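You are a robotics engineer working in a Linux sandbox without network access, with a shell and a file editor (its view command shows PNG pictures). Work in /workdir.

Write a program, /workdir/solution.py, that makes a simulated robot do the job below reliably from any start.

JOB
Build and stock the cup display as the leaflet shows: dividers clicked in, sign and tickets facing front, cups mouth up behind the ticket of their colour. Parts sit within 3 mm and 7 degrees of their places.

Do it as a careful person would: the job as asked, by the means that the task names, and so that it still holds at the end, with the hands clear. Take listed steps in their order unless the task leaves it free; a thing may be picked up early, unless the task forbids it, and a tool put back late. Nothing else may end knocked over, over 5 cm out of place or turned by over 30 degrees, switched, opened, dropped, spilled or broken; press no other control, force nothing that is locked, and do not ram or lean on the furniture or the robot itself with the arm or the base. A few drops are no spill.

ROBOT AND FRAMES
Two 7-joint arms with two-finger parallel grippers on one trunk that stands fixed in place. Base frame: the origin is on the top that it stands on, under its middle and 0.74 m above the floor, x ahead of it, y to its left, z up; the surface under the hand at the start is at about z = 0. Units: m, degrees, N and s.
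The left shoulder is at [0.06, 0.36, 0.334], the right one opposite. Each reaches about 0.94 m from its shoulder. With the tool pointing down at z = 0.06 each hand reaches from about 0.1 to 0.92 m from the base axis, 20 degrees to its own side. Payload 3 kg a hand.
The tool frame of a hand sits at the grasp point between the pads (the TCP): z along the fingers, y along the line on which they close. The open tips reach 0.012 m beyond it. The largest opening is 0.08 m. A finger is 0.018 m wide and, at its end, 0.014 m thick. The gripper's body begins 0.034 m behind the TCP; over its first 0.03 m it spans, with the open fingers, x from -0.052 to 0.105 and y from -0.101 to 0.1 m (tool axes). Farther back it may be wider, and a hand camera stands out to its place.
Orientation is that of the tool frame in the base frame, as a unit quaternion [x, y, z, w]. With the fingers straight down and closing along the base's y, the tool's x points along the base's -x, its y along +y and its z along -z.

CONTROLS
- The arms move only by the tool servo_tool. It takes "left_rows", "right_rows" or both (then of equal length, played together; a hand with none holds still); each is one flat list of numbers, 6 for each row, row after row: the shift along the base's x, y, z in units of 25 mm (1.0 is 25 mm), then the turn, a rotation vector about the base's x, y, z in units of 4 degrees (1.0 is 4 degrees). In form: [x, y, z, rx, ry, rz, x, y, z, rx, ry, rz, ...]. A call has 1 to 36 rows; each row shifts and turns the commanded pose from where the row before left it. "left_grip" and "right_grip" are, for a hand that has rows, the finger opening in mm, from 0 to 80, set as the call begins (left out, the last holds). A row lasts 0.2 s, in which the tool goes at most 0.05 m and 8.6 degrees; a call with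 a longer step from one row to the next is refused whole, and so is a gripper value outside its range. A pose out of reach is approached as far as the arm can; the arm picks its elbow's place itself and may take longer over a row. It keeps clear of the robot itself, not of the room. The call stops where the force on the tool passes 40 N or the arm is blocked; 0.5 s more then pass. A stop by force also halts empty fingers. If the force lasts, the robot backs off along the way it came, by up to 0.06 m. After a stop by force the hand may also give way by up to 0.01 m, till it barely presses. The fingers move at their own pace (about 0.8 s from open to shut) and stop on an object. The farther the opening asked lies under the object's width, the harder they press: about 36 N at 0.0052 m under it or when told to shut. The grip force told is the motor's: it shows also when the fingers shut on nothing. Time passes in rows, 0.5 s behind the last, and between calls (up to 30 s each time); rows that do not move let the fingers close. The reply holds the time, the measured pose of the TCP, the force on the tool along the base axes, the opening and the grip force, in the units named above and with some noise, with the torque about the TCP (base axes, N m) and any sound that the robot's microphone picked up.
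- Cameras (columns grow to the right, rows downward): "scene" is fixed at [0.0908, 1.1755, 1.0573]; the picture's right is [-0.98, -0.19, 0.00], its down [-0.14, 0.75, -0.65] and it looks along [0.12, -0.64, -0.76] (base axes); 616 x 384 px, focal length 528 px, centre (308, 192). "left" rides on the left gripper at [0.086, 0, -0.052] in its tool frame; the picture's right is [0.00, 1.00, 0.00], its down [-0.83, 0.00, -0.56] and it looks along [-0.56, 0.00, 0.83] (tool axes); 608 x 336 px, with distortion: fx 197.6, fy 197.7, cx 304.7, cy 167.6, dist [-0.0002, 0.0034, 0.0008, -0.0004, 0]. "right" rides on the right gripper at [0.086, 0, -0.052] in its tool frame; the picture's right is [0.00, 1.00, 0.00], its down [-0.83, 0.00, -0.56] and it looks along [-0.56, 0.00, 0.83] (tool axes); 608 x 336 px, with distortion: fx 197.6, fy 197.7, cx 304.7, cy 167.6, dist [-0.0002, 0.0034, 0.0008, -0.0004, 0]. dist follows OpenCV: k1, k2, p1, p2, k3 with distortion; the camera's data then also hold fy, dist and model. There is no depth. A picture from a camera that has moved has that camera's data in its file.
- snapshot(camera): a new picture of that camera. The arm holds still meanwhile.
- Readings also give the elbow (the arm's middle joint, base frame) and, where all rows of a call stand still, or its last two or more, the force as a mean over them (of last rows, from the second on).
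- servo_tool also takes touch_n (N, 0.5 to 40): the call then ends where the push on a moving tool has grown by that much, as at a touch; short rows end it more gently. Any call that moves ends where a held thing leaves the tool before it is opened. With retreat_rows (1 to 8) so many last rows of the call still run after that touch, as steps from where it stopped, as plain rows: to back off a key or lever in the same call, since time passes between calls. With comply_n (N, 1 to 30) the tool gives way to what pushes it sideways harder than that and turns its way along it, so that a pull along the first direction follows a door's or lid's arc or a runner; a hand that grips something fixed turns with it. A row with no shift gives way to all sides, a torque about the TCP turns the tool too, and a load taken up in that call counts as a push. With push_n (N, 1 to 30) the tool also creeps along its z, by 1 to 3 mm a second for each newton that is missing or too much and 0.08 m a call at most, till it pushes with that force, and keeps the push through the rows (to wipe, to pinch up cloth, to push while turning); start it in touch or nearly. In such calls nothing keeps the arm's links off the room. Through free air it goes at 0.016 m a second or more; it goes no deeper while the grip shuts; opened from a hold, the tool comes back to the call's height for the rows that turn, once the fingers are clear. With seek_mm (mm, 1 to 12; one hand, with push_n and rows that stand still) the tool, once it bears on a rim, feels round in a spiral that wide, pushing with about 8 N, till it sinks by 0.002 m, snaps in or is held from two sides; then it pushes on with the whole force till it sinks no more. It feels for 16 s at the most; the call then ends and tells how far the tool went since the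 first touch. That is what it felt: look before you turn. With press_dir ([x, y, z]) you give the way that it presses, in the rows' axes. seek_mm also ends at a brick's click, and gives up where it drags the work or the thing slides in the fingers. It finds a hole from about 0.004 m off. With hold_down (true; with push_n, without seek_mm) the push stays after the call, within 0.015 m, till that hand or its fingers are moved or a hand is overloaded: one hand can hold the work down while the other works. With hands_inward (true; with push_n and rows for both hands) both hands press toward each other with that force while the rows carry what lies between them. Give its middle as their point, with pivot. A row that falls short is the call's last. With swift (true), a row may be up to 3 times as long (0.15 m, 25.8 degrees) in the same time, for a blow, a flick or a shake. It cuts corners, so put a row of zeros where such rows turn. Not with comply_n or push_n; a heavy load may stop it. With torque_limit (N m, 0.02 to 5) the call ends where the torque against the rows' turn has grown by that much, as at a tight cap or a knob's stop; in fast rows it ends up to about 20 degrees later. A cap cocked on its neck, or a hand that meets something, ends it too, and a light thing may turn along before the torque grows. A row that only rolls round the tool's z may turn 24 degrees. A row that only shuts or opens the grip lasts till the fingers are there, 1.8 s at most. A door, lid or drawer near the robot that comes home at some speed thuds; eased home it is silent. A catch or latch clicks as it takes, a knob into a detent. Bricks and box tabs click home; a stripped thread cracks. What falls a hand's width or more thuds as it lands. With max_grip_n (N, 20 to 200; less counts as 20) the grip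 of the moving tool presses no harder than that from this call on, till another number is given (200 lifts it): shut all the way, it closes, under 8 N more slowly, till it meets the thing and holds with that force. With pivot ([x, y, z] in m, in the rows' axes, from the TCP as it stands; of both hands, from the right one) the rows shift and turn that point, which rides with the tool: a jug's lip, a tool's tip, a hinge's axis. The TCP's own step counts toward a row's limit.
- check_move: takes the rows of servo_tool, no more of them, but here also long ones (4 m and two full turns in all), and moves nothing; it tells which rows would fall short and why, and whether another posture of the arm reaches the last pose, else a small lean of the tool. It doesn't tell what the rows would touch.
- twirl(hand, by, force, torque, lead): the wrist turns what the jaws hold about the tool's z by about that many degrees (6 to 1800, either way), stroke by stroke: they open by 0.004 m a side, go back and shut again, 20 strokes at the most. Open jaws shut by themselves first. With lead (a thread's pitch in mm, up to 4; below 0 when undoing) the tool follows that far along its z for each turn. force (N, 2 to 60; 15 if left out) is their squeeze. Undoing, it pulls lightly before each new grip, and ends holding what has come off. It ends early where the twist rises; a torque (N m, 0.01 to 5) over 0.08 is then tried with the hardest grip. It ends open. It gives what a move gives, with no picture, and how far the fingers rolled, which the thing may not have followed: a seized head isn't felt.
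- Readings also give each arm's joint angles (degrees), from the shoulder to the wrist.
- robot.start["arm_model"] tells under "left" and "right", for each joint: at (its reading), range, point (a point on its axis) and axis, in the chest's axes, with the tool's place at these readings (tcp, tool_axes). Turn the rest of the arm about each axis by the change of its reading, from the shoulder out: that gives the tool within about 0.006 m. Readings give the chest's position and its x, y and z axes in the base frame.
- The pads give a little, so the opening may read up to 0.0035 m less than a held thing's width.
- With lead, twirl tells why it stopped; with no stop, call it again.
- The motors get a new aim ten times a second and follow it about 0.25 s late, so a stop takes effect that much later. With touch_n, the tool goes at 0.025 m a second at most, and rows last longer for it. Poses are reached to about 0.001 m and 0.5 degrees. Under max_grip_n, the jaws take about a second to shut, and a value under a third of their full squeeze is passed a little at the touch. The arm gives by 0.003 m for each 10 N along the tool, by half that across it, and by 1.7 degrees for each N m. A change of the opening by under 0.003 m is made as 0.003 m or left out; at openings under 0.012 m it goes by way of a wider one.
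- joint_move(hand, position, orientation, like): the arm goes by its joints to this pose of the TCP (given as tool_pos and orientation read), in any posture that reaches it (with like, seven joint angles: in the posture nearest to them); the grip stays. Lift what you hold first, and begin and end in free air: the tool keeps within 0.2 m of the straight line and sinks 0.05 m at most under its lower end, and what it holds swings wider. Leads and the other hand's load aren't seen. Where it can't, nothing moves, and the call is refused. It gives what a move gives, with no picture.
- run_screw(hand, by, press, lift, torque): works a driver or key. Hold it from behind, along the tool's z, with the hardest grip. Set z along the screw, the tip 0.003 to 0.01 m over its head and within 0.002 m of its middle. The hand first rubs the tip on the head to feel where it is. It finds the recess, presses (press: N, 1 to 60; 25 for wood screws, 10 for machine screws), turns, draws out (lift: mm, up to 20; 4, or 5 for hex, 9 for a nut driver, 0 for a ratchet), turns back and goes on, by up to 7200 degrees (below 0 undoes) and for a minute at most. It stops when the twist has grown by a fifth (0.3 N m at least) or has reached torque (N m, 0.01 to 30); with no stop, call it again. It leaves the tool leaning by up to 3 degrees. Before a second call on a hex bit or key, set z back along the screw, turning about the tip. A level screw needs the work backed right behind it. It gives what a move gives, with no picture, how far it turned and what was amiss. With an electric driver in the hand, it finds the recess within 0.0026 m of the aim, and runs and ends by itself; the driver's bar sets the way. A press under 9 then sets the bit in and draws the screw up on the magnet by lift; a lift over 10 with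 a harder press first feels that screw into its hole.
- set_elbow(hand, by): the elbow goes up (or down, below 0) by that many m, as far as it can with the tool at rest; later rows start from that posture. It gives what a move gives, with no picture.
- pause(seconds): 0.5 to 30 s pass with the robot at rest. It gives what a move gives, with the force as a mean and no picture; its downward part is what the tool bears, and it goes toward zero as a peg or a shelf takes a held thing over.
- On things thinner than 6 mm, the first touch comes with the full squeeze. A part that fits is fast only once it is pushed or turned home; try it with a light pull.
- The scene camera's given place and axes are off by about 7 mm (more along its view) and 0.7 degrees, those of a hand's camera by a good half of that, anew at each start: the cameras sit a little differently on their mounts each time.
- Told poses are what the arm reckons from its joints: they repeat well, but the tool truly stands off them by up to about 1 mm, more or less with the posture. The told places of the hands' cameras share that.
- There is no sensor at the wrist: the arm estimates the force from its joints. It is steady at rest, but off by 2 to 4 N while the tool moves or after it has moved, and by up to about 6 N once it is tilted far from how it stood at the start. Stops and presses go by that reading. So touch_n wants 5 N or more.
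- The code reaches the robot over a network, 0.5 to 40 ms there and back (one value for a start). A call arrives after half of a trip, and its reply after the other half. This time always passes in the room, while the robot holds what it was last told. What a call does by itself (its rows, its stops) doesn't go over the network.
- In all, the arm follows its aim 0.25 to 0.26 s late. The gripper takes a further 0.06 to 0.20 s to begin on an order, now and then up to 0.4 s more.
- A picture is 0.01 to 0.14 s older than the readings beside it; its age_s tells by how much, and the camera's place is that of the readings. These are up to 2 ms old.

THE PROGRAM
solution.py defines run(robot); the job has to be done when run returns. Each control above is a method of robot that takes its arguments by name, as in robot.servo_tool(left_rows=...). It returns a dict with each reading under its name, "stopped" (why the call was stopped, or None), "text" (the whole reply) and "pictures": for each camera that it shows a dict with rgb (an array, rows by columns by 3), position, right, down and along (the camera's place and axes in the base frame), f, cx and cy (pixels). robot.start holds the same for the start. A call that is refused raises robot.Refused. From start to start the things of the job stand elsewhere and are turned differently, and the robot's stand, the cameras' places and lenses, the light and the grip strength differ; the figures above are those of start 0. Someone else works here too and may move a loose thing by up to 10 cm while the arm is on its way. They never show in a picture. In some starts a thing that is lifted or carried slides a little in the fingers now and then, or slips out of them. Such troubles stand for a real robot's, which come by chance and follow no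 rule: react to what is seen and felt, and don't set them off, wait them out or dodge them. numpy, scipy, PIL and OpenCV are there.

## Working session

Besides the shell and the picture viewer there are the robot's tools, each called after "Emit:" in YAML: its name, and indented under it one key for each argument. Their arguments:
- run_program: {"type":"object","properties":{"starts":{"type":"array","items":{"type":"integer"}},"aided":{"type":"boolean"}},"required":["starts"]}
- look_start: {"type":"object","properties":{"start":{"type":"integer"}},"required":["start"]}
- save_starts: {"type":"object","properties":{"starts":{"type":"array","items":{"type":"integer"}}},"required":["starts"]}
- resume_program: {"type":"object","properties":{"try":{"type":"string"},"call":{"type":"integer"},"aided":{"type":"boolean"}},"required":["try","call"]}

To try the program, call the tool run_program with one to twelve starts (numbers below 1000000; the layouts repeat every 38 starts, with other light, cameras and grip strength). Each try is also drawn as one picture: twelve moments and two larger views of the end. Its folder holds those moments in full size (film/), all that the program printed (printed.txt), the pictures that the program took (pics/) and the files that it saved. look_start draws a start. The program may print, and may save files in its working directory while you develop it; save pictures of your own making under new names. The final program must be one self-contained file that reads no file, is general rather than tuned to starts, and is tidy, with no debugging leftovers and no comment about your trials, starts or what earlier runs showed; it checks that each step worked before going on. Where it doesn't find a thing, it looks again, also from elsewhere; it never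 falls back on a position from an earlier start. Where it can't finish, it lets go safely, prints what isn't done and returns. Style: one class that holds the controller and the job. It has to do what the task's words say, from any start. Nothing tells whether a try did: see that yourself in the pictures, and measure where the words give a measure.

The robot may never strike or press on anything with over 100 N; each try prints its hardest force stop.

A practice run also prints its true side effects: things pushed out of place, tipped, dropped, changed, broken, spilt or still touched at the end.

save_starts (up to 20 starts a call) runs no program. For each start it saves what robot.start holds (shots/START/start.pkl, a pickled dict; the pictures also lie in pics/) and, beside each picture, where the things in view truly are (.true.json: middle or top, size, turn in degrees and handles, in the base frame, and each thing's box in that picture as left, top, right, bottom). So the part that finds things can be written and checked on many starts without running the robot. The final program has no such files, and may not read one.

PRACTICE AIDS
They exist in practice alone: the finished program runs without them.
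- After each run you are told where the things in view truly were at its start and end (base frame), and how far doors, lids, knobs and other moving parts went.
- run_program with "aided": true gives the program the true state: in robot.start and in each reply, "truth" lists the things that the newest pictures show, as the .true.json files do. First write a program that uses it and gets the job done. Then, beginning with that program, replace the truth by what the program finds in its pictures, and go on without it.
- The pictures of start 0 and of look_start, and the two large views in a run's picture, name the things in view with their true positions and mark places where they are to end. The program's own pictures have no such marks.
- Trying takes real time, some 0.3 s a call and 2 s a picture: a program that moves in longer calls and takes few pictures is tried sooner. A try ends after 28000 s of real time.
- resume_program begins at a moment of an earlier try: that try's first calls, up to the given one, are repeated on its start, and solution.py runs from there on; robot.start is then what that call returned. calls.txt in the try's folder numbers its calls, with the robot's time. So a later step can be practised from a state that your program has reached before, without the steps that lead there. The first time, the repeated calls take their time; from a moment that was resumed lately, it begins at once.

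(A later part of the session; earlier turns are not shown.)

```bash
cd /workdir; cat src/d_sight.py
```

```text
# ---------------------------------------------------------------- pictures

def view_of(hand, picture, tool, mount, opening, riding):
    """A hand camera's picture in logarithms, with a mask of what the spheres riding on the tool leave free."""
    image = np.log(cv2.GaussianBlur(np.asarray(picture["rgb"], np.float32), (0, 0), 0.7) + 10)
    view = SimpleNamespace(hand=hand, tool=tool, pose=tool @ mount, image=image, opening=opening,
                           dist=picture.get("dist", np.zeros(5)),
                           focal=np.array([picture["f"], picture.get("fy", picture["f"])]),
                           centre=np.array([picture["cx"], picture["cy"]]))
    view.free = np.pad(np.ones(np.array(image.shape[:2]) - 6, np.uint8), 3)
    centres = apply(inverse(mount), riding[:, :3])
    for (column, row), depth, radius in zip(pixels_of(view, centres), centres[:, 2], riding[:, 3]):
        if depth > 0.03 and column > -500:
            cv2.circle(view.free, (round(column), round(row)), round(view.focal[0] * (radius + 4 * MM) / depth), 0, -1)
    return view


def pixels_of(view, points):
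    """Where points in the camera's own frame show in its picture; far outside it if they do not."""
    x, y, z = np.moveaxis(points, -1, 0)
    x, y = x / np.maximum(z, 1e-3), y / np.maximum(z, 1e-3)
    k1, k2, p1, p2, k3 = view.dist
    square = x * x + y * y
    radial = 1 + square * (k1 + square * (k2 + square * k3))
    bent = np.stack([x * radial + 2 * p1 * x * y + p2 * (square + 2 * x * x),
                     y * radial + 2 * p2 * x * y + p1 * (square + 2 * y * y)], -1)
    return np.where(((z > 0.01) & (square < 4))[..., None], view.centre + view.focal * bent, -1000)


def project(view, points):
    return pixels_of(view, apply(inverse(view.pose), points))


def sampled(image, pixels):
    grid = np.asarray(pixels, np.float32)
    values = cv2.remap(image, grid.reshape(len(grid), -1, 2), None, cv2.INTER_LINEAR)
    return values.reshape(grid.shape[:-1] + image.shape[2:])


# ---------------------------------------------------------------- how things look

# Mixtures of the logarithms of red, green and blue, in units of a contrast that is just plain to see.
LIGHT = np.array([0.5, 0.4, 0.1]) / 0.04
WARM = np.array([1.0, 0.0, -1.0]) / 0.06
PAPER = np.array([0.3, 1.0, -0.3]) / 0.05
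CLEAR = np.array([-1.0, 0.7, 0.3]) / 0.01
TINTS = {"red": np.array([10.0, -10.0, 0.0]), "yellow": np.array([3.0, 7.0, -10.0]), "green": np.array([-20.0, 20.0, 0.0])}
# The logarithms of red and of blue over green.
HUES = {"red": (1.1, -0.05), "yellow": (0.3, -1.15), "green": (-0.7, -0.4), None: (0.0, 0.0), "wood": (0.4, -0.5)}
# The parts of a row that describes one sample of an edge.
POINT, TANGENT, TOWARD, FACING, ALSO_FACING, TINT = (slice(first, first + 3) for first in range(0, 18, 3))


def edge(start, end, toward, tint, facing=UP, also_facing=None):
    """Samples of a line (mm) across which `tint` rises in the direction `toward`, to a camera on the side `facing`."""
    start, end = np.array(start, float), np.array(end, float)
    count = max(int(min(norm(end - start) / 2, 1.6 * norm(end - start) ** 0.5)), 1)
    points = start + (np.arange(count)[:, None] + 0.5) / count * (end - start)
    rest = np.r_[unit(end - start), toward, facing, facing if also_facing is None else also_facing, tint]
    return np.c_[points * MM, np.tile(rest, (count, 1))]


def outline(corners, tint):
    """Samples round a flat face within which `tint` is higher."""
    normal = unit(cross(corners[1] - corners[0], corners[2] - corners[1]))
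    return np.vstack([edge(start, end, cross(normal, unit(end - start)), tint, normal)
                      for start, end in zip(corners, np.roll(corners, -1, 0))])


def rectangle(x, y, z, half_x, half_y):
    return np.array([(x + a * half_x, y + b * half_y, z) for a, b in ((-1, -1), (1, -1), (1, 1), (-1, 1))], float)


def circle(radius, z):
    angles = np.linspace(0, 2 * np.pi, 48, endpoint=False)
    return np.c_[radius * np.cos(angles), radius * np.sin(angles), np.full(len(angles), z)]


def silhouette(profile, half, tint, above=-np.inf):
    """Samples of the edges of a plate with a convex (x, z) profile, each to be seen where just one of its faces is."""
    starts = np.insert(np.array(profile, float), 1, 0, 1)
    ends, lines = np.roll(starts, -1, 0), []
    normals = unit(cross(Y, ends - starts))
    for (start, end, normal, before), side in itertools.product(zip(starts, ends, normals, np.roll(normals, 1, 0)), (1, -1)):
        lines.append(edge(start - half * Y, start + half * Y, -normal - before, tint, side * normal, -side * before))
        lines += [edge(start + half * face, end + half * face, -normal - face, tint, side * normal, -side * face)
                  for face in (Y, -Y)]
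    lines = np.vstack(lines)
    return lines[lines[:, 2] > above * MM]


def ridge(start, end, z):
    """Samples along both sides of the bright top face of a thin upright plate."""
    return np.vstack([edge((start, 2.2 * side, z), (end, 2.2 * side, z), -side * Y, LIGHT) for side in (1, -1)])


def pad_edges(opening):
    """The edges of the dark finger pads, in the tool frame."""
    inner = opening / 2 / MM
    return np.vstack([line for side in (1, -1) for line in (
        edge((9, side * (inner + 9.05), -4), (9, side * (inner + 9.05), 8), side * Y, LIGHT / 4, X),
        edge((9, side * (inner + 1), 9.6), (9, side * (inner + 8), 9.6), UP, LIGHT / 4, X))])


def moved(edges, pose):
    turned = edges[:, 3:15].reshape(-1, 3) @ pose[:3, :3].T
    return np.c_[apply(pose, edges[:, POINT]), turned.reshape(-1, 12), edges[:, TINT]]


DIVIDER_PROFILE = [(-70, -23), (70, -23), (70, 7), (68.8, 13.1), (65.3, 18.3), (60.1, 21.8), (54, 23),
                   (-62, 23), (-67.5, 20.5), (-70, 15)]


def guise_of(item):
    """The name under which `looks` knows a thing as it is now."""
    name = f"{item.colour} ticket" if item.kind == "ticket" else item.kind
    return name if upright(item) else f"lying {name}"


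def block(half, bottom, top):
    return [(-half, bottom), (half, bottom), (half, top), (-half, top)]


@functools.cache
def looks(guise):
    """How a thing rests on the table, the level edges by which it is sought and those by which it is measured."""
    def known(rest, sought, edges=None, yaws=(0, 180), variants=(np.eye(4), turn("z", 180)), merit=0.6):
        return SimpleNamespace(rest=rest, sought=moved(sought, rest), edges=sought if edges is None else edges,
                               yaws=np.arange(*yaws, 0.2 / np.abs(sought[:, :2]).max()), variants=variants, merit=merit)

    if guise == "tray":
        slots = [rectangle(SLOT_ROW[card] / MM, lane / MM, 18.3, 2.3, 25.8)
                 for card in ("stop", "ticket") for lane in LANES.values()]
        slots.append(rectangle(SLOT_ROW["sign"] / MM, 0, 18.3, 2, 110.2))
        return known(np.eye(4), np.vstack([outline(slot, -LIGHT / 2) for slot in slots]), yaws=(-60, 60), variants=[np.eye(4)])
    if guise == "leaflet":
        corners = np.array([(-212, -30, 10), (-212, 0, 6), (212, 0, 6), (212, -30, 10)])
        foot = np.vstack([edge(start, end, cross(unit(end - start), UP), PAPER) for start, end in zip(corners, corners[1:])])
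        return known(np.eye(4), foot, yaws=(60, 120), variants=[np.eye(4)], merit=0.5)
    if guise == "cup":
        rim = np.vstack([outline(circle(29.6, 29.5), LIGHT), outline(circle(25.7, 29.5), -LIGHT)])
        return known(shift(z=0.03), rim, yaws=(0, 1), variants=[np.eye(4)], merit=0.5)
    if guise == "lying divider":
        face = np.array([(x, 6 if z < 0 else 2, z) for x, z in DIVIDER_PROFILE[::-1]])
        grooves = [edge((-68, 6 * side, -16), (68, 6 * side, -16), -UP, LIGHT, side * Y) for side in (1, -1)]
        foot = silhouette(block(70, -23, -16), 6, LIGHT)
        edges = np.vstack([*grooves, silhouette(DIVIDER_PROFILE, 2, LIGHT, -15), foot[foot[:, 2] < -16.5 * MM]])
        return known(shift(z=4 * MM) @ turn("x", 96), np.vstack([outline(face, LIGHT), grooves[0]]), edges, (0, 360))
    if guise == "divider":
        blade, top = silhouette(DIVIDER_PROFILE, 2, 3 * WARM, -15), ridge(-62, 56, 23)
        foot = silhouette(block(70, -23, -16), 6, 3 * WARM)
        return known(shift(z=0.023), top, np.vstack([top, blade[np.abs(blade[:, 3]) < 1], foot[foot[:, 4] != 0]]))
    if guise == "sign":
        band = outline(np.array([(110, 2, 2), (-110, 2, 2), (-110, 2, 75), (110, 2, 75)]), TINTS["red"])
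        top = outline(rectangle(0, 0, 75, 110, 2.2), LIGHT)
        return known(shift(z=0.08), top, np.vstack([top, band]))
    if guise == "rack":
        return known(np.eye(4), outline(rectangle(0, 0, 12, 104, 42), WARM / 2), silhouette(block(104, 0, 18), 42, WARM), merit=0.5)
    colour, _, kind = guise.removeprefix("lying ").rpartition(" ")
    length, thickness, height = SIZE[kind] / MM / 2
    profile = block(length, -height, height)
    if not guise.startswith("lying"):
        return known(shift(z=height * MM), silhouette(profile, thickness, TINTS.get(colour, -2 * WARM), 14 - height))
    tint = TINTS.get(colour, CLEAR)
    return known(shift(z=thickness * MM) @ turn("x", 90), outline(np.array([(x, thickness, z) for x, z in profile[::-1]]), tint),
                 silhouette(profile, thickness, tint), variants=[np.eye(4)])


# ---------------------------------------------------------------- finding and fitting

def slopes(views, grid, height, tint):
    """The views' mean direction in which a tint rises on a level plane, as complex numbers no longer than one."""
    total, weights = np.zeros(grid[0].shape), 1e-3
    for view in views:
        points = apply(inverse(view.pose), np.dstack([*grid, np.full_like(grid[0], height)])).astype(np.float32)
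        pixels = pixels_of(view, points)
        level = sampled(view.image @ np.float32(tint), pixels)
        slope = (cv2.Sobel(level, -1, 0, 1) + 1j * cv2.Sobel(level, -1, 1, 0)) / 8
        weight = sampled(view.free, pixels) * (view.pose[2, 3] - height) ** 2 / dot(points, points) ** 2 / 10
        total, weights = total + weight * slope / np.hypot(np.abs(slope), 1), weights + weight
    return total / np.maximum(weights, 0.5)


def candidates(views, edges, low, high, yaws, count):
    """The likeliest planar poses of some level edges between two corners, each with its score."""
    cell = 2 * MM
    rim = int(np.abs(edges[:, :2]).max() * 1.2 / cell) + 2
    shape = [fft.next_fast_len(int((b - a) / cell) + 2 * rim + 1) for a, b in zip(low, high)]
    grid = np.array(low, np.float32)[:, None, None] + (np.indices(shape, np.float32) - rim) * cell
    edges = edges[np.abs(edges[:, 5]) < 0.2]
    layers, layer_of = np.unique(np.c_[np.round(edges[:, 2] / cell) * cell, np.abs(edges[:, TINT])], axis=0, return_inverse=True)
    layers = [edges[layer_of.ravel() == index] for index in range(len(layers))]
    spectra = [fft.fft2(slopes(views, grid, layer[:, 2].mean(), layer[0, TINT]).astype(np.complex64)) for layer in layers]
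    best, best_yaw = np.zeros(shape), np.zeros(shape)
    for yaw in yaws:
        product = 0
        for layer, spectrum in zip(layers, spectra):
            turned, stamp = moved(layer, turn("z", yaw)), np.zeros(shape, np.complex64)
            rising = unit(turned[:, 6:8]) @ (1, 1j) * np.sign(layer[:, TINT] @ layer[0, TINT])
            np.add.at(stamp, tuple(np.round(turned[:, :2] / cell).astype(int).T), rising)
            product = product + spectrum * fft.fft2(stamp).conj()
        score = fft.ifft2(product).real / len(edges)
        best_yaw[score > best], best = yaw, np.maximum(best, score)
    inside = (grid[0] >= low[0]) & (grid[0] <= high[0]) & (grid[1] >= low[1]) & (grid[1] <= high[1])
    peaks = np.argwhere(inside & (best > 0) & (best == ndimage.maximum_filter(best * inside, 9)))
    peaks = sorted(map(tuple, peaks), key=lambda peak: -best[peak])[:count]
    return [(best[peak], planar(grid[0][peak], grid[1][peak], best_yaw[peak])) for peak in peaks]


def match(view, edges, pose, reach, masked=True):
    """The edge samples in sight and, for each, the pixel within `reach` metres at which the picture shows it."""
    placed = moved(edges, pose)
    sight = view.pose[:3, 3] - placed[:, POINT]
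    pixels = project(view, placed[:, POINT])
    ahead = project(view, placed[:, POINT] + 1e-4 * placed[:, TANGENT]) - pixels
    inward = project(view, placed[:, POINT] + 1e-4 * placed[:, TOWARD]) - pixels
    seen = np.minimum(dot(placed[:, FACING], sight), dot(placed[:, ALSO_FACING], sight)) > 0
    seen &= (sampled(view.free | (not masked), pixels) > 0) & (norm(ahead) > 3e-5 * view.focal[0] / norm(sight))
    if not seen.any():
        return None
    pixels, ahead, edges, sight = pixels[seen], unit(ahead[seen]), edges[seen], sight[seen]
    normals = ahead[:, ::-1] * (1, -1)
    normals *= np.sign(dot(normals, inward[seen]))[:, None]
    spread = np.clip(reach * view.focal[0] / norm(sight), 1.2, 12)[:, None]
    steps = np.arange(-np.ceil(spread.max()) - 1.5, np.ceil(spread.max()) + 1.6, 0.5)
    lines = pixels[:, None] + steps[:, None] * normals[:, None]
    profile = dot(sum(sampled(view.image, lines + aside * ahead[:, None]) for aside in (-1.2, 0, 1.2)) / 3, edges[:, None, TINT])
    slope, steps = (profile[:, 3:] - profile[:, :-3]) / 1.5, (steps[3:] + steps[:-3]) / 2
    before, peak, after, steps = slope[:, :-2], slope[:, 1:-1], slope[:, 2:], steps[1:-1]
    merit = np.where((peak >= before) & (peak > after) & (np.abs(steps) <= spread + 0.3),
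                     np.sqrt(np.maximum(peak, 0)) * np.exp(-(steps / spread) ** 2 / 2), 0)
    best = np.arange(len(merit)), merit.argmax(1)
    offset = steps[best[1]] + 0.25 * (before - after)[best] / np.minimum((before + after - 2 * peak)[best], -1e-6)
    strength = np.where(merit[best] > 0, np.maximum(peak[best], 0), 0)
    offset = np.where(strength > 0, offset, 0)
    return SimpleNamespace(view=view, points=edges[:, POINT], pixels=pixels + offset[:, None] * normals, normals=normals,
                           weight=strength ** 2 / (strength ** 2 + 0.5), offset=offset, seen=seen)


def misfit(found, pose):
    """How far (pixels) the matched samples lie off, and how that changes as the thing or the camera is nudged."""
    view = found.view
    relative = inverse(view.pose) @ pose
    points = apply(relative, found.points)
    pull = np.c_[found.normals, -dot(found.normals, points[:, :2]) / points[:, 2]] * view.focal[0] / points[:, 2:]
    own = pull @ relative[:3, :3]
    return (dot(found.pixels - pixels_of(view, points), found.normals),
            np.c_[own, cross(found.points, own)], -np.c_[pull, cross(points, pull)])


def robust_step(rows, errors, weights, stiffness, start, noise):
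    """The change that best removes the errors, heedless of outliers, against springs that are stretched by `start`."""
    change = np.zeros(rows.shape[1])
    for scale in (4, 2, 1, 1, 1):
        trust = weights / (1 + ((errors - rows @ change) / (scale * noise)) ** 2) ** 2
        change = np.linalg.solve(rows.T * trust @ rows + np.diag(stiffness), rows.T * trust @ errors - stiffness * start)
    return change


def sliding(pose):
    """The nudges with which a thing slides and turns on a level top."""
    x, y, z = pose[:3, :3]
    return np.array([np.r_[x, 0, 0, 0], np.r_[y, 0, 0, 0], np.r_[0, 0, 0, z * 10]]).T


TUMBLING = np.diag([1, 1, 1, 25, 25, 25])


def freedom_of(guise, pose):
    """The nudges that a thing at rest allows: a cup need not turn, and the sign may lean in its holder."""
    if guise == "cup":
        return sliding(pose)[:, :2]
    return np.c_[sliding(pose), (0, 0, 0, 8, 0, 0)] if guise == "sign" else sliding(pose)


def fitted(views, edges, pose, freedom=None, reaches=(3, 2, 1.5), leeway=5 * MM):
    """The pose near the given one at which the edges fit the views best."""
    freedom = sliding(pose) if freedom is None else freedom
    total = np.zeros(freedom.shape[1])
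    for reach in reaches:
        matches = [found for view in views if (found := match(view, edges, pose, reach * MM))]
        if matches:
            errors, rows, _ = (np.concatenate(part) for part in zip(*(misfit(found, pose) for found in matches)))
            weights = np.concatenate([found.weight for found in matches])
            change = robust_step(rows @ freedom, errors, weights, np.full(len(total), leeway ** -2), total, 0.8)
            pose, total = nudged(pose, freedom @ change), total + change
    return pose


def support(views, edges, pose):
    """The share of the edges in sight that the views bear out, and how much evidence that is. Near views count most."""
    nearness = np.array([norm(view.pose[:3, 3] - pose[:3, 3]) ** -4 for view in views])
    shown = in_sight = 0.0
    for near, view in zip(nearness / nearness.sum(), views):
        if found := match(view, edges, pose, 1.5 * MM):
            shown += near * (found.weight * (np.abs(found.offset) < 1.3)).sum()
            in_sight += near * len(found.weight)
    return shown / max(in_sight, 1e-9), shown


def align_by_pads(views):
    """Corrects one camera's views roughly, by the finger pads, which stay put in the mean of its pictures."""
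    mean, edges = copy.copy(views[0]), pad_edges(views[0].opening)
    mean.image, mean.free, mean.pose = sum(view.image for view in views) / len(views), mean.free | 1, CAMERA
    fits = [fitted([mean], edges, frame(CAMERA[:3, :3] @ offset * MM), np.eye(6)[:, :3], (4, 3, 1.5))
            for offset in itertools.product((0, -5, 5), (0, -5, 5), (0, -7, 7, -14, 14))]
    tool = max(fits, key=lambda fit: support([mean], edges, fit)[0])
    for view in views:
        view.pose = view.tool @ inverse(tool) @ CAMERA


def calibrated(views, tray):
    """How each camera sits on its hand, from the pads and the tray together, and the tray's pose."""
    mounts = {hand: next((inverse(view.tool) @ view.pose for view in views if view.hand == hand), CAMERA)
              for hand in HANDS}
    stiffness, total = np.r_[np.full(3, 0.05), np.tile(np.repeat((6 * MM, 0.006), 3), 2)] ** -2, np.zeros(15)
    for reach in (5, 4, 3, 2, 2, 1.5):
        blocks = [np.zeros((0, 17))]
        for view in views:
            targets = [(match(view, pad_edges(view.opening), view.tool, 1.5 * MM, masked=False), view.tool,
                        4 / sum(other.hand == view.hand for other in views), 0)]
            if norm(view.pose[:2, 3] - tray[:2, 3]) < 0.3:
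                targets.append((match(view, looks("tray").edges, tray, reach * MM), tray, 0.1, 1))
            for found, pose, weight, free in targets:
                if found:
                    errors, own, camera = misfit(found, pose)
                    blocks.append(np.c_[errors, weight * found.weight, free * own @ sliding(pose),
                                        camera * (view.hand == "left"), camera * (view.hand == "right")])
        table = np.vstack(blocks)
        change = robust_step(table[:, 2:], table[:, 0], table[:, 1], stiffness, total, 0.5 * reach)
        total, tray = total + change, nudged(tray, sliding(tray) @ change[:3])
        mounts = {hand: nudged(mounts[hand], part) for hand, part in zip(HANDS, change[3:].reshape(2, 6))}
        for view in views:
            view.pose = view.tool @ mounts[view.hand]
    return mounts, tray


def best_fit(views, edges, guesses, freedom, reaches):
    """Of the fits that begin at some guesses, the one for which there is most evidence."""
    fits = []
    for guess in guesses:
        pose = fitted(views, edges, guess, freedom, reaches)
        share, evidence = support(views, edges, pose)
        fits.append(SimpleNamespace(pose=pose, share=share, evidence=evidence))
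    return max(fits, key=lambda fit: fit.evidence)


def guesses_near(guise, pose):
    """A divider's long edges fit anywhere along its length, so its ends are sought from several places."""
    return [pose @ shift(x=along * MM) for along in ((0, -7, 7) if guise.endswith("divider") else (0,))]


def measured(views, guise, pose, reaches=(3, 2, 1.5)):
    """The pose near the given one that fits a thing best, with its support."""
    return best_fit(views, looks(guise).edges, guesses_near(guise, pose), freedom_of(guise, pose), reaches)


def sightings(views, guise, low, high, count, ground=0.0, merit=None):
    """The fits, best first, of the things of one guise that the views show between two corners of a level top."""
    model, found, up = looks(guise), [], shift(z=ground)
    merit = merit or model.merit
    for score, pose in candidates(views, moved(model.sought, up), low, high, model.yaws, count):
        if score > merit - 0.25:
            fit = max((measured(views, guise, up @ pose @ model.rest @ variant, (4, 3, 2, 1.5)) for variant in model.variants),
                      key=lambda fit: fit.evidence)
            fit.merit = (score + fit.share) / 2
            found.append(fit)
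    return sorted((fit for fit in found if fit.merit > merit), key=lambda fit: -fit.merit)


def fallen_sightings(views, name, spot, radius):
    """The fits, best first, of a part that has come to rest near a spot, on the table or the tray, level or askew."""
    def askew(guise, guesses):
        fit = best_fit(views, looks(guise).edges, guesses, TUMBLING, (6, 4, 3, 2, 1.5))
        return SimpleNamespace(guise=guise, pose=fit.pose, merit=fit.share - 0.06)

    kind, found = name.split()[-1], []
    guises = [(name, "xy"), (f"lying {name}", "xz")] if kind in REST_HEIGHT else [(name, "xy")]
    for (guise, axes), ground in itertools.product(guises, (0, SEAT, SEAT + SLOT_DEPTH)):
        tilts = [turn(axis, sign * angle) for angle in USUAL_TILTS[kind] for axis in axes for sign in (1, -1)]
        for level in sightings(views, guise, spot - radius, spot + radius, 5, ground, 0.3):
            found.append(SimpleNamespace(guise=guise, pose=level.pose, merit=level.share))
            found += [askew(guise, [level.pose @ tilt]) for tilt in (np.eye(4), *tilts)]
    for _ in range(2):
        found += [askew(fit.guise, guesses_near(fit.guise, fit.pose)) for fit in sorted(found, key=lambda fit: -fit.merit)[:4]]
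    return sorted(found, key=lambda fit: -fit.merit)


def hues_at(views, points, normals):
    """The logarithms of red and of blue over green, against the table's grey, wherever the views show the points."""
    found = [np.zeros((0, 2))]
    for view in views:
        pixels = project(view, points)
        seen = (dot(unit(view.pose[:3, 3] - points), normals) > 0.25) & (sampled(view.free, pixels) > 0)
        colours = sampled(view.image, pixels)[seen] - np.median(view.image[::8, ::8], (0, 1))
        found.append(colours[:, ::2] - colours[:, 1:2])
    return np.vstack(found)


def colour_of(views, pose):
    """The colour that a cup's wall mostly shows, if any."""
    points = np.vstack([circle(27, 20), circle(25.5, 10)]) * MM
    hues = hues_at(views, apply(pose, points), (unit(points * (1, 1, 0)) - 0.14 * UP) @ pose[:3, :3].T)
    nearest = norm(hues[:, None] - np.array(list(HUES.values()))).argmin(1)
    votes = np.bincount(nearest, minlength=len(HUES))[:len(LANES)]
    return list(HUES)[votes.argmax()] if votes.max() > 0.25 * len(hues) else None


def label_out(views, pose):
    """Of the poses in which a ticket has the same outline, the one that puts its white label where the views show it."""
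    label = np.array([(x, 2.5, z) for x in range(-20, 2, 3) for z in (-3, 1, 5, 9)]) * MM

    def whiteness(pose):
        return np.sign(0.45 - norm(hues_at(views, apply(pose, label), pose[:3, 1]))).sum()

    return max((pose @ flip for flip in FLIPS if (pose @ flip)[2, 2] > -0.7), key=lambda pose: whiteness(pose) + pose[2, 2])


def nose_found(views, pose):
    """Of the two ways round in which a fallen divider may lie, the one whose rounded corners the views show."""
    edges = looks("lying divider").edges
    corners = edges[(np.abs(edges[:, 3]) > 0.2) & (np.abs(edges[:, 5]) > 0.2)]
    return max((pose, pose @ turn("z", 180)), key=lambda pose: support(views, corners, pose)[0])


def columns_over(views, low, high):
    """The x, y and height of what looks brown or red from wherever it is seen, between two corners of the table."""
    axes = [np.arange(a, b, 0.02) for a, b in zip(low, high)] + [np.arange(0.01, 0.2, 0.015)]
    points = np.stack(np.meshgrid(*axes, indexing="ij"), -1).reshape(-1, len(axes[2]), 3)
    hits, misses = 0, 0
    for view in views:
        warmth = view.image[..., 0] - view.image[..., 1]
        warm = cv2.dilate(np.uint8(warmth - np.median(warmth) > 0.2), np.ones((13, 13), np.uint8))
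        pixels = project(view, points)
        seen = sampled(view.free, pixels) * (norm(points - view.pose[:3, 3]) < 0.5)
        hits, misses = hits + seen * sampled(warm, pixels), misses + seen * sampled(1 - warm, pixels)
    filled = (hits > 1) & (misses == 0)
    return np.c_[points[:, 0, :2], (filled * points[..., 2]).max(1)][filled[:, 0]]


def looking_at(x, y, azimuth=0, lean=12, distance=0.38):
    """The tool pose from which the hand's camera looks down at a spot on the table."""
    return planar(x, y, azimuth) @ turn("y", -lean) @ shift(z=distance) @ turn("y", 34) @ DOWN @ frame(-CAMERA[:3, 3])
```

```bash
cd /workdir; cat src/f_look.py src/i_job.py
```

```text
    # ------------------------------------------------------------ looking

    def look(self, hand):
        self.servo(hand, rest=1)
        picture = self.robot.snapshot(camera=hand)["pictures"][hand]
        return view_of(hand, picture, self.tool(hand), self.mounts[hand], self.opening(hand), self.on_tool(hand))

    def look_from(self, poses, hands=HANDS, enough=np.inf):
        """Pictures from those of the tool poses that an empty hand reaches, the nearer hand first."""
        views = []
        for pose in poses:
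            for hand in sorted(hands, key=lambda hand: pose[1, 3] * MIRROR[hand][1]):
                if len(views) < enough and not self.load[hand] and self.go_to(hand, pose):
                    self.set_opening(hand, 0.08)
                    views.append(self.look(hand))
                    break
        return views

    def look_over_bench(self, azimuth=0):
        spots = [(0.49, y) for y in (0.1, 0.3, 0.5, 0.7)] + [(0.3, y) for y in (0.7, 0.5, 0.3, 0.1, -0.1, -0.3, -0.5)]
        spots += [(0.49, y) for y in (-0.5, -0.3, -0.1)]
        return self.look_from([looking_at(x, y, azimuth) for x, y in spots])

    def look_round(self, x, y):
        poses = [looking_at(x + dx, y + dy, azimuth, 12, 0.36) for azimuth in (0, 60, -60)
                 for dx, dy in ((0, 0.09), (0, -0.09), (0.1, 0))]
        return self.look_from(poses, enough=3)

    def look_closely(self, x, y):
        return self.look_from([looking_at(x, y, azimuth, 32, 0.22) for azimuth in (90, -90, 0, 45, -45, 135, -135)], enough=3)

    def find_tray(self, views):
        """Adds close views of what looks most like the tray and calibrates the cameras on it. Its pose, if it is the tray."""
        def align():
            for hand in {view.hand for view in views}:
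                align_by_pads([view for view in views if view.hand == hand])

        align()
        model = looks("tray")
        for _, pose in candidates(views, model.sought, *BENCH, model.yaws, 1):
            for hand in HANDS[::-1]:
                poses = [looking_at(*pose[:2, 3], azimuth, lean, distance)
                         for lean, distance in ((20, 0.3), (35, 0.33)) for azimuth in (90, -90, 0, 45, -45, 120)]
                views += self.look_from(poses, [hand], enough=3)
            align()
            mounts, pose = calibrated(views, pose)
            if all(support([view for view in views if view.hand == hand], model.edges, pose)[0] > 0.5 for hand in HANDS):
                self.mounts = mounts
                return pose
        return None

    def survey(self):
        """Finds the tray, how the cameras sit, the parts, and what else the arms must keep off."""
        views = []
        for azimuth in (0, 45, -45):
            views += self.look_over_bench(azimuth)
            if (pose := self.find_tray(views)) is not None:
                break
        else:
            raise RuntimeError("the tray is nowhere to be seen")
        self.tray, self.at_work = thing("tray", pose), pose[:2, 3]
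        self.things, self.places = [self.tray], places_in(pose)
        self.take_stock(views, *BENCH)
        if self.missing():
            views += self.look_over_bench(30)
            self.take_stock(views, *BENCH)
        self.fixtures = [TABLE, *WALLS, *self.obstacles(views)]

    def obstacles(self, views):
        """The leaflets on their stands and the tall things of other jobs."""
        feet = []
        for fit in sightings(views, "leaflet", (self.tray.pose[0, 3] + 0.15, BENCH[0][1]), BENCH[1], 12):
            if all(norm(fit.pose[:3, 3] - foot[:3, 3]) > 0.4 for foot in feet):
                feet.append(fit.pose)
        found = [leaflet_solid(foot) for foot in feet] or NOT_YET_SEEN[1:]
        columns = columns_over(views, *BENCH)
        known = found + [row for item in self.things for row in solids_of(item)]
        strange = solid_gaps(columns * (1, 1, 0) + (0, 0, 0.01), 0.0, known) > 0.022
        return found + [post(x, y, 0, height + 0.015, 0.012) for x, y, height in columns[strange]]

    # ------------------------------------------------------------ keeping track of the parts

    def missing(self):
        return [kind for kind, count in KIT.items() if sum(item.kind == kind for item in self.things) < count]

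    def take_stock(self, views, low, high, upset=False):
        """Replaces what is known of the loose things between two corners of the table by what the views show."""
        def stays(item):
            x, y = (item.stand or item).pose[:2, 3]
            inside = low[0] < x < high[0] and low[1] < y < high[1]
            return item.place or item.inspected or item.kind in ("tray", "holder") or not inside

        doubtful = [item for item in self.things if not stays(item)] + self.lost
        self.things, self.lost = [item for item in self.things if stays(item)], []
        for item in doubtful:
            if item.kind in KIT and not item.stand:
                fit = measured(views, guise_of(item), item.pose)
                if fit.share > 0.55 and item.pose[2, 2] > 0.998:
                    item.pose = fit.pose
                    self.things.append(item)
                else:
                    self.leads.append((item.kind, item.pose[:2, 3]))
        if not any(item is self.rack for item in self.things):
            for fit in sightings(views, "rack", low, high, 2)[:1]:
                self.read_rack(views, fit.pose)
        for kind, guises in (("sign", ["sign"]), ("cup", ["cup"]), ("divider", ["divider", "lying divider"])):
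            fits = [fit for guise in guises if kind in self.missing() for fit in sightings(views, guise, low, high, 3 * KIT[kind])]
            for fit in sorted(fits, key=lambda fit: -fit.merit):
                if kind in self.missing() and self.unclaimed(fit.pose, (kind, "tray")):
                    if upset and kind == "divider":
                        self.inspect(kind, fit.pose[:2, 3])
                    else:
                        self.note(views, thing(kind, fit.pose))

    def unclaimed(self, pose, kinds):
        """Whether no known thing of these kinds stands where a part is sighted."""
        others = [row for item in self.things if item.kind in kinds for row in solids_of(item)]
        return solid_gaps(np.array([[*pose[:2, 3], 8 * MM]]), 0.0, [WALLS[0], *others])[0] > 4 * MM

    def note(self, views, item):
        """Adds a sighted part to the known things, the right way round."""
        if item.kind == "cup":
            item.colour = colour_of(views, item.pose)
        if item.kind == "ticket":
            item.pose = label_out(views, item.pose)
        if item.kind == "divider" and upright(item) and item.pose[0, 0] < 0:
            item.pose = measured(views, "divider", item.pose @ turn("z", 180)).pose
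        if item.kind == "divider" and not upright(item):
            item.pose = nose_found(views, item.pose)
        if item.kind == "sign" and self.unclaimed(item.pose, ["tray"]):
            foot = apply(item.pose, (0, 0, -SIZE["sign"][2] / 2))
            self.things = [other for other in self.things if other.kind != "holder"]
            self.things.append(thing("holder", planar(*foot[:2], yaw_of(item.pose))))
        if item.kind != "cup" or item.colour:
            self.things.append(item)

    def wanted(self, kind):
        """A part of this kind that is not among the known things."""
        had = [item.colour for item in self.things if item.kind == kind]
        return thing(kind, np.eye(4), next(colour for colour in LANES if colour not in had) if kind == "ticket" else None)

    def inspect(self, kind, spot):
        """Looks closely at what may be a missing part. True if it is one, however it has come to rest."""
        item, views = self.wanted(kind), self.look_closely(*spot) or self.look_round(*spot)
        for fit in fallen_sightings(views, guise_of(item), spot, 0.035):
            if fit.merit > 0.5 and self.unclaimed(fit.pose, KIT):
                item.pose, item.inspected = fit.pose, True
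                self.note(views, item)
                return kind != "cup" or bool(item.colour)
        return False

    def search_fallen(self, kind, spot):
        """Looks for a missing part round a spot: from afar, then closely at what may be it."""
        tried = []
        for fit in fallen_sightings(self.look_round(*spot), guise_of(self.wanted(kind)), spot, 0.14):
            where = fit.pose[:2, 3]
            if len(tried) < 4 and self.unclaimed(fit.pose, KIT) and all(norm(where - other) > 0.03 for other in tried):
                tried.append(where)
                if self.inspect(kind, where):
                    return

    def follow_tray(self, views):
        """Notes where the tray is now, with all that is in it, if it has been pushed."""
        here, edges = self.tray.pose, looks("tray").edges
        for fit in sightings(views, "tray", here[:2, 3] - 0.12, here[:2, 3] + 0.12, 1):
            if fit.evidence > 1.15 * support(views, edges, here)[1]:
                change = measured(self.look_closely(*fit.pose[:2, 3]) + views, "tray", fit.pose).pose @ inverse(here)
                for each in (self.tray, *self.places, *(place.item for place in self.places if place.item)):
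                    each.pose = change @ each.pose

    def read_rack(self, views, pose):
        """Notes the rack and the cards in it. The tickets' prices face away from the stops."""
        def tickets(pose):
            shares = [{colour: measured(views, f"{colour} ticket", pose @ slot, (2, 1.5)).share for colour in LANES}
                      for slot in RACK_SLOTS["ticket"]]
            return [(max(share, key=share.get), pose @ slot)
                    for slot, share in zip(RACK_SLOTS["ticket"], shares) if max(share.values()) > 0.4]

        pose = max(pose, pose @ turn("z", 180), key=lambda pose: len(tickets(pose)))
        home = self.rack.home if self.rack and norm(self.rack.home[:3, 3] - pose[:3, 3]) < 0.05 else pose
        self.rack = thing("rack", pose)
        self.rack.home = home
        self.things += [self.rack, *(thing("ticket", slot, colour, self.rack) for colour, slot in tickets(pose))]
        stops = sorted((measured(views, "stop", pose @ slot, (1.5,)).share, index) for index, slot in enumerate(RACK_SLOTS["stop"]))
        for share, index in stops[::-1]:
            if share > 0.3 and "stop" in self.missing():
                self.things.append(thing("stop", pose @ RACK_SLOTS["stop"][index], stand=self.rack))

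    def look_again(self, hand, item):
        """Measures a part anew from just above it, with the camera of the hand that is to take it."""
        views = [self.look(hand)]
        whole = item.stand or item
        edges = np.vstack([moved(looks(guise_of(other)).edges, inverse(whole.pose) @ other.pose)
                           for other in self.things if other is whole or other.stand is whole])
        fit = best_fit(views, edges, [whole.pose], freedom_of(whole.kind, whole.pose), (6, 4, 3, 2, 1.5))
        just_seen, self.just_looked = self.just_looked, False
        if fit.share > 0.35:
            self.move_stand(whole, fit.pose)
        elif not just_seen:
            raise RuntimeError(f"a {item.kind} does not show where it was")

    def check_placed(self, hand, item):
        """Whether a part that was just let go stands where it should. The depth felt in its slot vouches for a clear one."""
        if item.kind in ("divider", "stop"):
            return True
        guesses, edges = [item.pose], looks(guise_of(item)).edges
        freedom = np.eye(6)[:, (0, 1, 4)] * (1, 1, 30) if item.kind == "ticket" else freedom_of(item.kind, item.pose)
        if item.kind == "sign":
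            foot = shift(z=SIZE["sign"][2] / 2)
            guesses = [item.pose @ inverse(foot) @ turn("x", lean) @ foot for lean in range(-6, 7, 2)]
        for thorough in (item.kind == "sign", True):
            views = self.look_round(*item.pose[:2, 3]) if thorough else [self.look(hand)]
            fit = best_fit(views, edges, guesses, freedom, (5, 3, 2, 1.5))
            if fit.share > 0.35:
                break
        else:
            raise RuntimeError(f"a {item.kind} is not where it was let go")
        off, askew = step_between(item.pose, fit.pose)
        true = norm(off) < TOLERANCE[item.kind] and norm(askew) < 5
        if item.kind != "ticket" or not true:
            item.pose = fit.pose
        return true

    def review_cups(self):
        """Looks over the display and takes the cups that no longer stand true off the list of what is done."""
        views, displaced = self.look_round(*self.tray.pose[:2, 3]), False
        for place in self.places:
            if views and place.kind == "cup" and (item := place.item):
                fit = measured(views, "cup", item.pose, (5, 3, 2, 1.5))
                if fit.share < 0.35 or norm(fit.pose[:3, 3] - place.pose[:3, 3]) > 1.2 * TOLERANCE["cup"]:
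                    item.pose, item.place, place.item, displaced = fit.pose, None, None, True
        return displaced

    # ------------------------------------------------------------ the job

    def free_hands(self):
        """Gets the hands clear and empty."""
        for hand in HANDS:
            self.servo(hand, rest=2)
            if self.tool(hand)[2, 3] < 0.1 or self.load[hand]:
                self.rise(hand, 0.05)
            with contextlib.suppress(RuntimeError):
                self.check_load(hand)
            if self.load[hand]:
                self.put_back(hand)

    def recover(self):
        """Frees the hands and looks where things are now: round the place of the setback, then all over the bench."""
        x, y = self.at_work
        self.free_hands()
        for item in self.things:
            item.inspected = False
        views, searched = self.look_round(x, y), []
        self.follow_tray(views)
        self.take_stock(views, (x - 0.16, y - 0.16), (x + 0.16, y + 0.16), upset=True)
        for kind, spot in self.leads + [(kind, np.array([x, y])) for kind in KIT]:
            if kind in self.missing() and not any(kind == other and norm(spot - near) < 0.1 for other, near in searched):
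                searched.append((kind, spot))
                self.search_fallen(kind, spot)
        if self.missing():
            self.take_stock(self.look_over_bench(self.random.uniform(-40, 40)), *BENCH, upset=True)
        self.leads = [(kind, spot) for kind, spot in searched if kind in self.missing()]
        self.just_looked = True

    def do_step(self, kind):
        """Brings the parts of one kind to their places, with a few attempts for each."""
        attempts, upset = 0, False
        while (left := len(self.open_places(kind))) and attempts < ATTEMPTS:
            try:
                if upset:
                    self.recover()
                upset = False
                if kind in ("stop", "ticket") and self.rack and (drag := self.plan_drag(self.rack)):
                    self.drag(drag)
                plan = next(filter(None, self.plans(kind)), None)
                if not plan:
                    raise RuntimeError(f"no way to bring a {kind} to its place")
                if plan.hold:
                    self.carry_out(plan)
                else:
                    self.sweep(plan)
            except (RuntimeError, self.robot.Refused) as setback:
                print(f"Setback: {setback}.")
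                self.shunned.append(self.last_goal)
                upset = True
            attempts += 1
            if len(self.open_places(kind)) < left:
                attempts, self.berth, self.shunned = 0, 0.0, []
        if upset:
            self.free_hands()

    def withdraw(self, hand):
        """Lowers whatever the hand still holds until it bears on something, lets go and raises the arm."""
        if self.load[hand]:
            self.servo(hand, shift(z=-self.tool(hand)[2, 3]) @ self.aim[hand], touch_n=6)
            self.set_opening(hand, self.opening(hand) + 12 * MM)
            self.load[hand] = None
        if self.tool(hand)[2, 3] < 0.1:
            self.rise(hand, 0.08)
        self.park(hand)

    def run(self):
        try:
            self.survey()
            for kind in KIT:
                self.do_step(kind)
                for _ in range(2 if kind in ("cup", "sign") else 0):
                    if not self.review_cups():
                        break
                    self.do_step("cup")
        except (RuntimeError, self.robot.Refused) as failure:
            print(f"Stopping: {failure}.")
        for hand in HANDS:
            with contextlib.suppress(RuntimeError, self.robot.Refused):
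                self.withdraw(hand)
        left = [" ".join(filter(None, (place.colour, place.kind))) for place in self.places if not place.item]
        print("The display is built and stocked." if self.places and not left else f"Not done: {', '.join(left) or 'all'}.")
```

```bash
cd /workdir; cat src/h_insert.py
```

```text
    # ------------------------------------------------------------ taking and leaving

    def grip(self, hand, item, hold):
        """Shuts the fingers on a part. False if they end at another width than its own."""
        before = self.opening(hand)
        self.set_opening(hand, 0, max_grip_n=hold.force)
        self.load[hand] = SimpleNamespace(item=item, hold=hold, pose=inverse(hold.pose))
        if not self.holds(hand):
            self.load[hand] = None
            self.set_opening(hand, before)
        return bool(self.load[hand])

    def holds(self, hand):
        width = self.load[hand].hold.width
        return max(width - 12 * MM, width / 2) < self.opening(hand) < width + 2.5 * MM

    def check_load(self, hand):
        if self.load[hand] and not self.holds(hand):
            load, item, self.load[hand] = self.load[hand], self.load[hand].item, None
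            self.at_work = (self.tool(hand) @ load.pose)[:2, 3]
            self.leads += [(item.kind, self.at_work), (item.kind, item.pose[:2, 3])]
            self.things, self.lost = [other for other in self.things if other is not item], [item]
            raise RuntimeError(f"a {item.kind} slipped out of the {hand} hand")

    def rise(self, hand, height):
        self.servo(hand, shift(z=min(height, 0.02)) @ self.aim[hand], pace=5 * MM)
        if height > 0.02:
            self.servo(hand, shift(z=height - 0.02) @ self.aim[hand])

    def reach_down(self, hand, tool, hold):
        """Lowers the open hand round a part. Where the fingers have little room, they feel for the gap."""
        narrow = hold.opening - hold.width < 4 * MM
        for aside in PROBES if narrow else PROBES[:1]:
            goal = tool @ shift(y=aside)
            if not self.servo(hand, shift(z=0.02 if narrow else 0.035) @ goal, touch_n=12):
                return False
            self.servo(hand, goal, touch_n=5 if narrow else 8, pace=3 * MM)
            if norm(self.tool(hand)[:3, 3] - goal[:3, 3]) < 2.5 * MM:
                return True
            if not self.now["stopped"]:
                return False
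            self.rise(hand, 4 * MM)
        return False

    def take_hold(self, plan):
        hand, item, hold = plan.hand, plan.item, plan.hold
        self.at_work = item.pose[:2, 3]
        self.park(OTHER[hand])
        self.set_opening(hand, hold.opening)
        self.travel(hand, plan.joints)
        self.look_again(hand, item)
        reached = self.reach_down(hand, item.pose @ hold.pose, hold)
        if reached and not upright(item) and self.feel(hand, shift(z=-6 * MM) @ self.aim[hand]):
            self.rise(hand, 1 * MM)
        if not (reached and self.grip(hand, item, hold)):
            self.rise(hand, LIFT[item.kind])
            raise RuntimeError(f"the {hand} hand missed a {item.kind}")

    def pick(self, plan):
        self.take_hold(plan)
        self.rise(plan.hand, LIFT[plan.item.kind])
        self.check_load(plan.hand)

    def drag(self, plan):
        hand, rack = plan.hand, plan.item.stand
        self.take_hold(plan)
        start = self.tool(hand)[:3, 3]
        self.servo(hand, frame(plan.step) @ self.aim[hand], touch_n=12, pace=4 * MM)
        self.move_stand(rack, frame((self.tool(hand)[:3, 3] - start) * (1, 1, 0)) @ rack.pose)
        self.set_opening(hand, plan.hold.release)
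        self.load[hand] = None
        self.rise(hand, LIFT[plan.item.kind])

    def sweep(self, plan):
        hand = plan.hand
        self.at_work = plan.item.pose[:2, 3] + plan.step[:2] / 2
        self.park(OTHER[hand])
        self.set_opening(hand, 0, max_grip_n=200)
        self.travel(hand, plan.joints)
        if self.servo(hand, shift(z=0.025) @ plan.tool, touch_n=8) and self.feel(hand, shift(z=-4 * MM) @ plan.tool):
            self.servo(hand, frame(plan.step) @ self.aim[hand], pace=4 * MM, push_n=8, press_dir=[0, 0, -1])
        self.rise(hand, LIFT[plan.item.kind])
        self.recover()

    def hand_over(self, plan):
        giver, taker, second = plan.hand, plan.leave.hand, plan.leave.hold
        self.travel(giver, plan.meeting.give)
        self.check_load(giver)
        self.set_opening(taker, second.opening)
        self.travel(taker, plan.meeting.take)
        tool = self.tool(giver) @ self.load[giver].pose @ second.pose
        taken = self.servo(taker, tool, touch_n=8, pace=5 * MM) and self.grip(taker, plan.item, second)
        leaving = giver if taken else taker
        if taken:
            self.set_opening(giver, plan.hold.opening)
            self.load[giver] = None
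        self.servo(leaving, self.aim[leaving] @ shift(z=-BACK_OFF), pace=0.01)
        self.park(leaving)
        if not taken:
            raise RuntimeError(f"the {taker} hand missed the {plan.item.kind} in the other hand")

    def feel(self, hand, goal):
        """Lowers the tool to the goal. True if it bears on something first, which one more short step has to confirm."""
        while not self.servo(hand, goal, touch_n=5, pace=1.2 * MM):
            here = self.tool(hand)
            if not self.now["stopped"]:
                raise RuntimeError(f"the {hand} arm fell short")
            self.servo(hand, shift(z=-2 * MM) @ here, rest=1)
            self.check_load(hand)
            if here[2, 3] - self.tool(hand)[2, 3] < 1 * MM:
                self.servo(hand, here)
                return True
            if self.tool(hand)[2, 3] < goal[2, 3]:
                break
        return False

    def insert(self, hand, end, side):
        """Sets one lower corner into the slot, slides it to the slot's end, levels the part and lowers it."""
        load = self.load[hand]
        kind = load.item.kind
        pitch, beyond = ENTRY_PITCH[kind], RIM_TOUCH[kind]

        def tool_at(along, across, sink, pitch=pitch, wag=0.0):
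            return end @ pitched(kind, side, along, across, sink, pitch, wag) @ inverse(load.pose)

        def felt():
            return slot_offsets(kind, side, inverse(end) @ self.tool(hand) @ load.pose)

        # The part may have slid in the fingers: a touch beyond the slot's end tells how low it hangs.
        if not self.servo(hand, tool_at(beyond, 0, -20 * MM), touch_n=12):
            raise RuntimeError(f"the {kind} met something above its slot")
        if self.feel(hand, tool_at(beyond, 0, 2.5 * MM)):
            load.pose = load.pose @ shift(z=felt()[2])
        entries = [(-3.5 * MM, across) for across in PROBES]
        if kind == "divider":
            entries.insert(1, (-9 * MM, 0))
        for along, across in entries:
            self.servo(hand, tool_at(*felt()[:2], -3 * MM), tool_at(along, across, -3 * MM), pace=3 * MM)
            if not self.feel(hand, tool_at(along, across, 4 * MM)) or felt()[2] > 2 * MM:
                break
        else:
            raise RuntimeError(f"the {kind} did not find its slot")
        sink = min(felt()[2] - 0.5 * MM, 3.5 * MM)
        for _ in range(3):
            unhindered = self.servo(hand, tool_at(beyond + 2.5 * MM, across, sink), touch_n=5, pace=1 * MM)
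            if felt()[0] > along + 2 * MM:
                break
        if unhindered and kind != "sign":
            raise RuntimeError(f"the {kind} did not meet the end of its slot")
        along = felt()[0]
        self.servo(hand, tool_at(along, across, sink, 0), pace=2 * MM)
        if kind == "sign":
            # Left upright it might fall back in its wide slot, so it is leant on the front lip.
            across += 3.2 * MM
            self.servo(hand, tool_at(along, across, sink, 0), pace=2 * MM)
        bottom = SLOT_DEPTH - load.hold.drop
        self.feel(hand, tool_at(along - 0.3 * MM, across, bottom + (0 if load.hold.drop else 3 * MM), 0))
        enough = 3 * MM if kind == "divider" else max(bottom - 4 * MM, 5.5 * MM)
        if felt()[2] > enough:
            return
        # The trailing corner hangs on the slot's lip: it is wagged from side to side under a light push.
        along, across, _ = felt()
        for wag in WAGS:
            self.servo(hand, tool_at(along, across, min(felt()[2] + 2.5 * MM, bottom + MM), 0, wag), pace=1.5 * MM, rest=2)
            if felt()[2] > enough + 0.5 * MM:
                self.feel(hand, tool_at(along, across, bottom, 0))
                return
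        raise RuntimeError(f"the {kind} jams in its slot")

    def click_in(self, hand, leave):
        """Presses on a divider with one shut finger, ever harder, until it is heard to snap home."""
        tool = fingertip_on(leave.end, leave.hold)
        self.set_opening(hand, 0, max_grip_n=200)
        self.servo(hand, shift(z=0.012) @ tool, touch_n=12)
        if self.feel(hand, shift(z=-4 * MM) @ tool):
            touching = min(self.tool(hand), tool, key=lambda pose: pose[2, 3])
            for depth in np.arange(4, 17, 1.5) * MM:
                if self.snapped or not self.servo(hand, shift(z=-depth) @ touching, pace=2 * MM, rest=2):
                    break
        self.servo(hand, shift(z=0.05) @ tool, pace=0.01)
        if not self.snapped:
            raise RuntimeError("a divider did not click in")

    def set_down(self, hand, end):
        tool = end @ inverse(self.load[hand].pose)
        if not self.servo(hand, shift(z=0.02) @ tool, touch_n=8, pace=0.01):
            raise RuntimeError("the part met something above its place")
        self.feel(hand, shift(z=-3 * MM) @ tool)

    def put(self, leave):
        hand = leave.hand
        item = self.load[hand].item
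        self.travel(hand, leave.joints)
        self.at_work = leave.end[:2, 3]
        self.check_load(hand)
        if leave.side:
            self.insert(hand, leave.end, leave.side)
        else:
            self.set_down(hand, leave.end)
        self.set_opening(hand, leave.opening)
        self.load[hand], item.pose, item.stand = None, leave.end, None
        self.rise(hand, LIFT[item.kind])

    def put_back(self, hand):
        """Frees a hand that could not finish: the part goes back to where it was, or onto a clear spot."""
        item, hold = self.load[hand].item, self.load[hand].hold
        origin = [] if item.stand else [SimpleNamespace(pose=item.pose, slotted=item.kind == "sign")]
        self.known = {}
        for spot in itertools.chain(origin, self.resting_spots(item)):
            if leave := self.way_to_leave(hand, item, hold, spot):
                return self.put(leave)
        raise RuntimeError(f"there is nowhere to leave the {item.kind}")

    def carry_out(self, plan):
        item, leave = plan.item, plan.leave
        self.pick(plan)
        if plan.meeting:
            self.hand_over(plan)
        self.snapped = False
        self.put(leave)
        final = any(plan.place is place for place in self.places)
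        if final and item.kind == "divider" and not self.snapped:
            self.click_in(leave.hand, leave)
        if self.check_placed(leave.hand, item) and final:
            plan.place.item, item.place = item, plan.place
```

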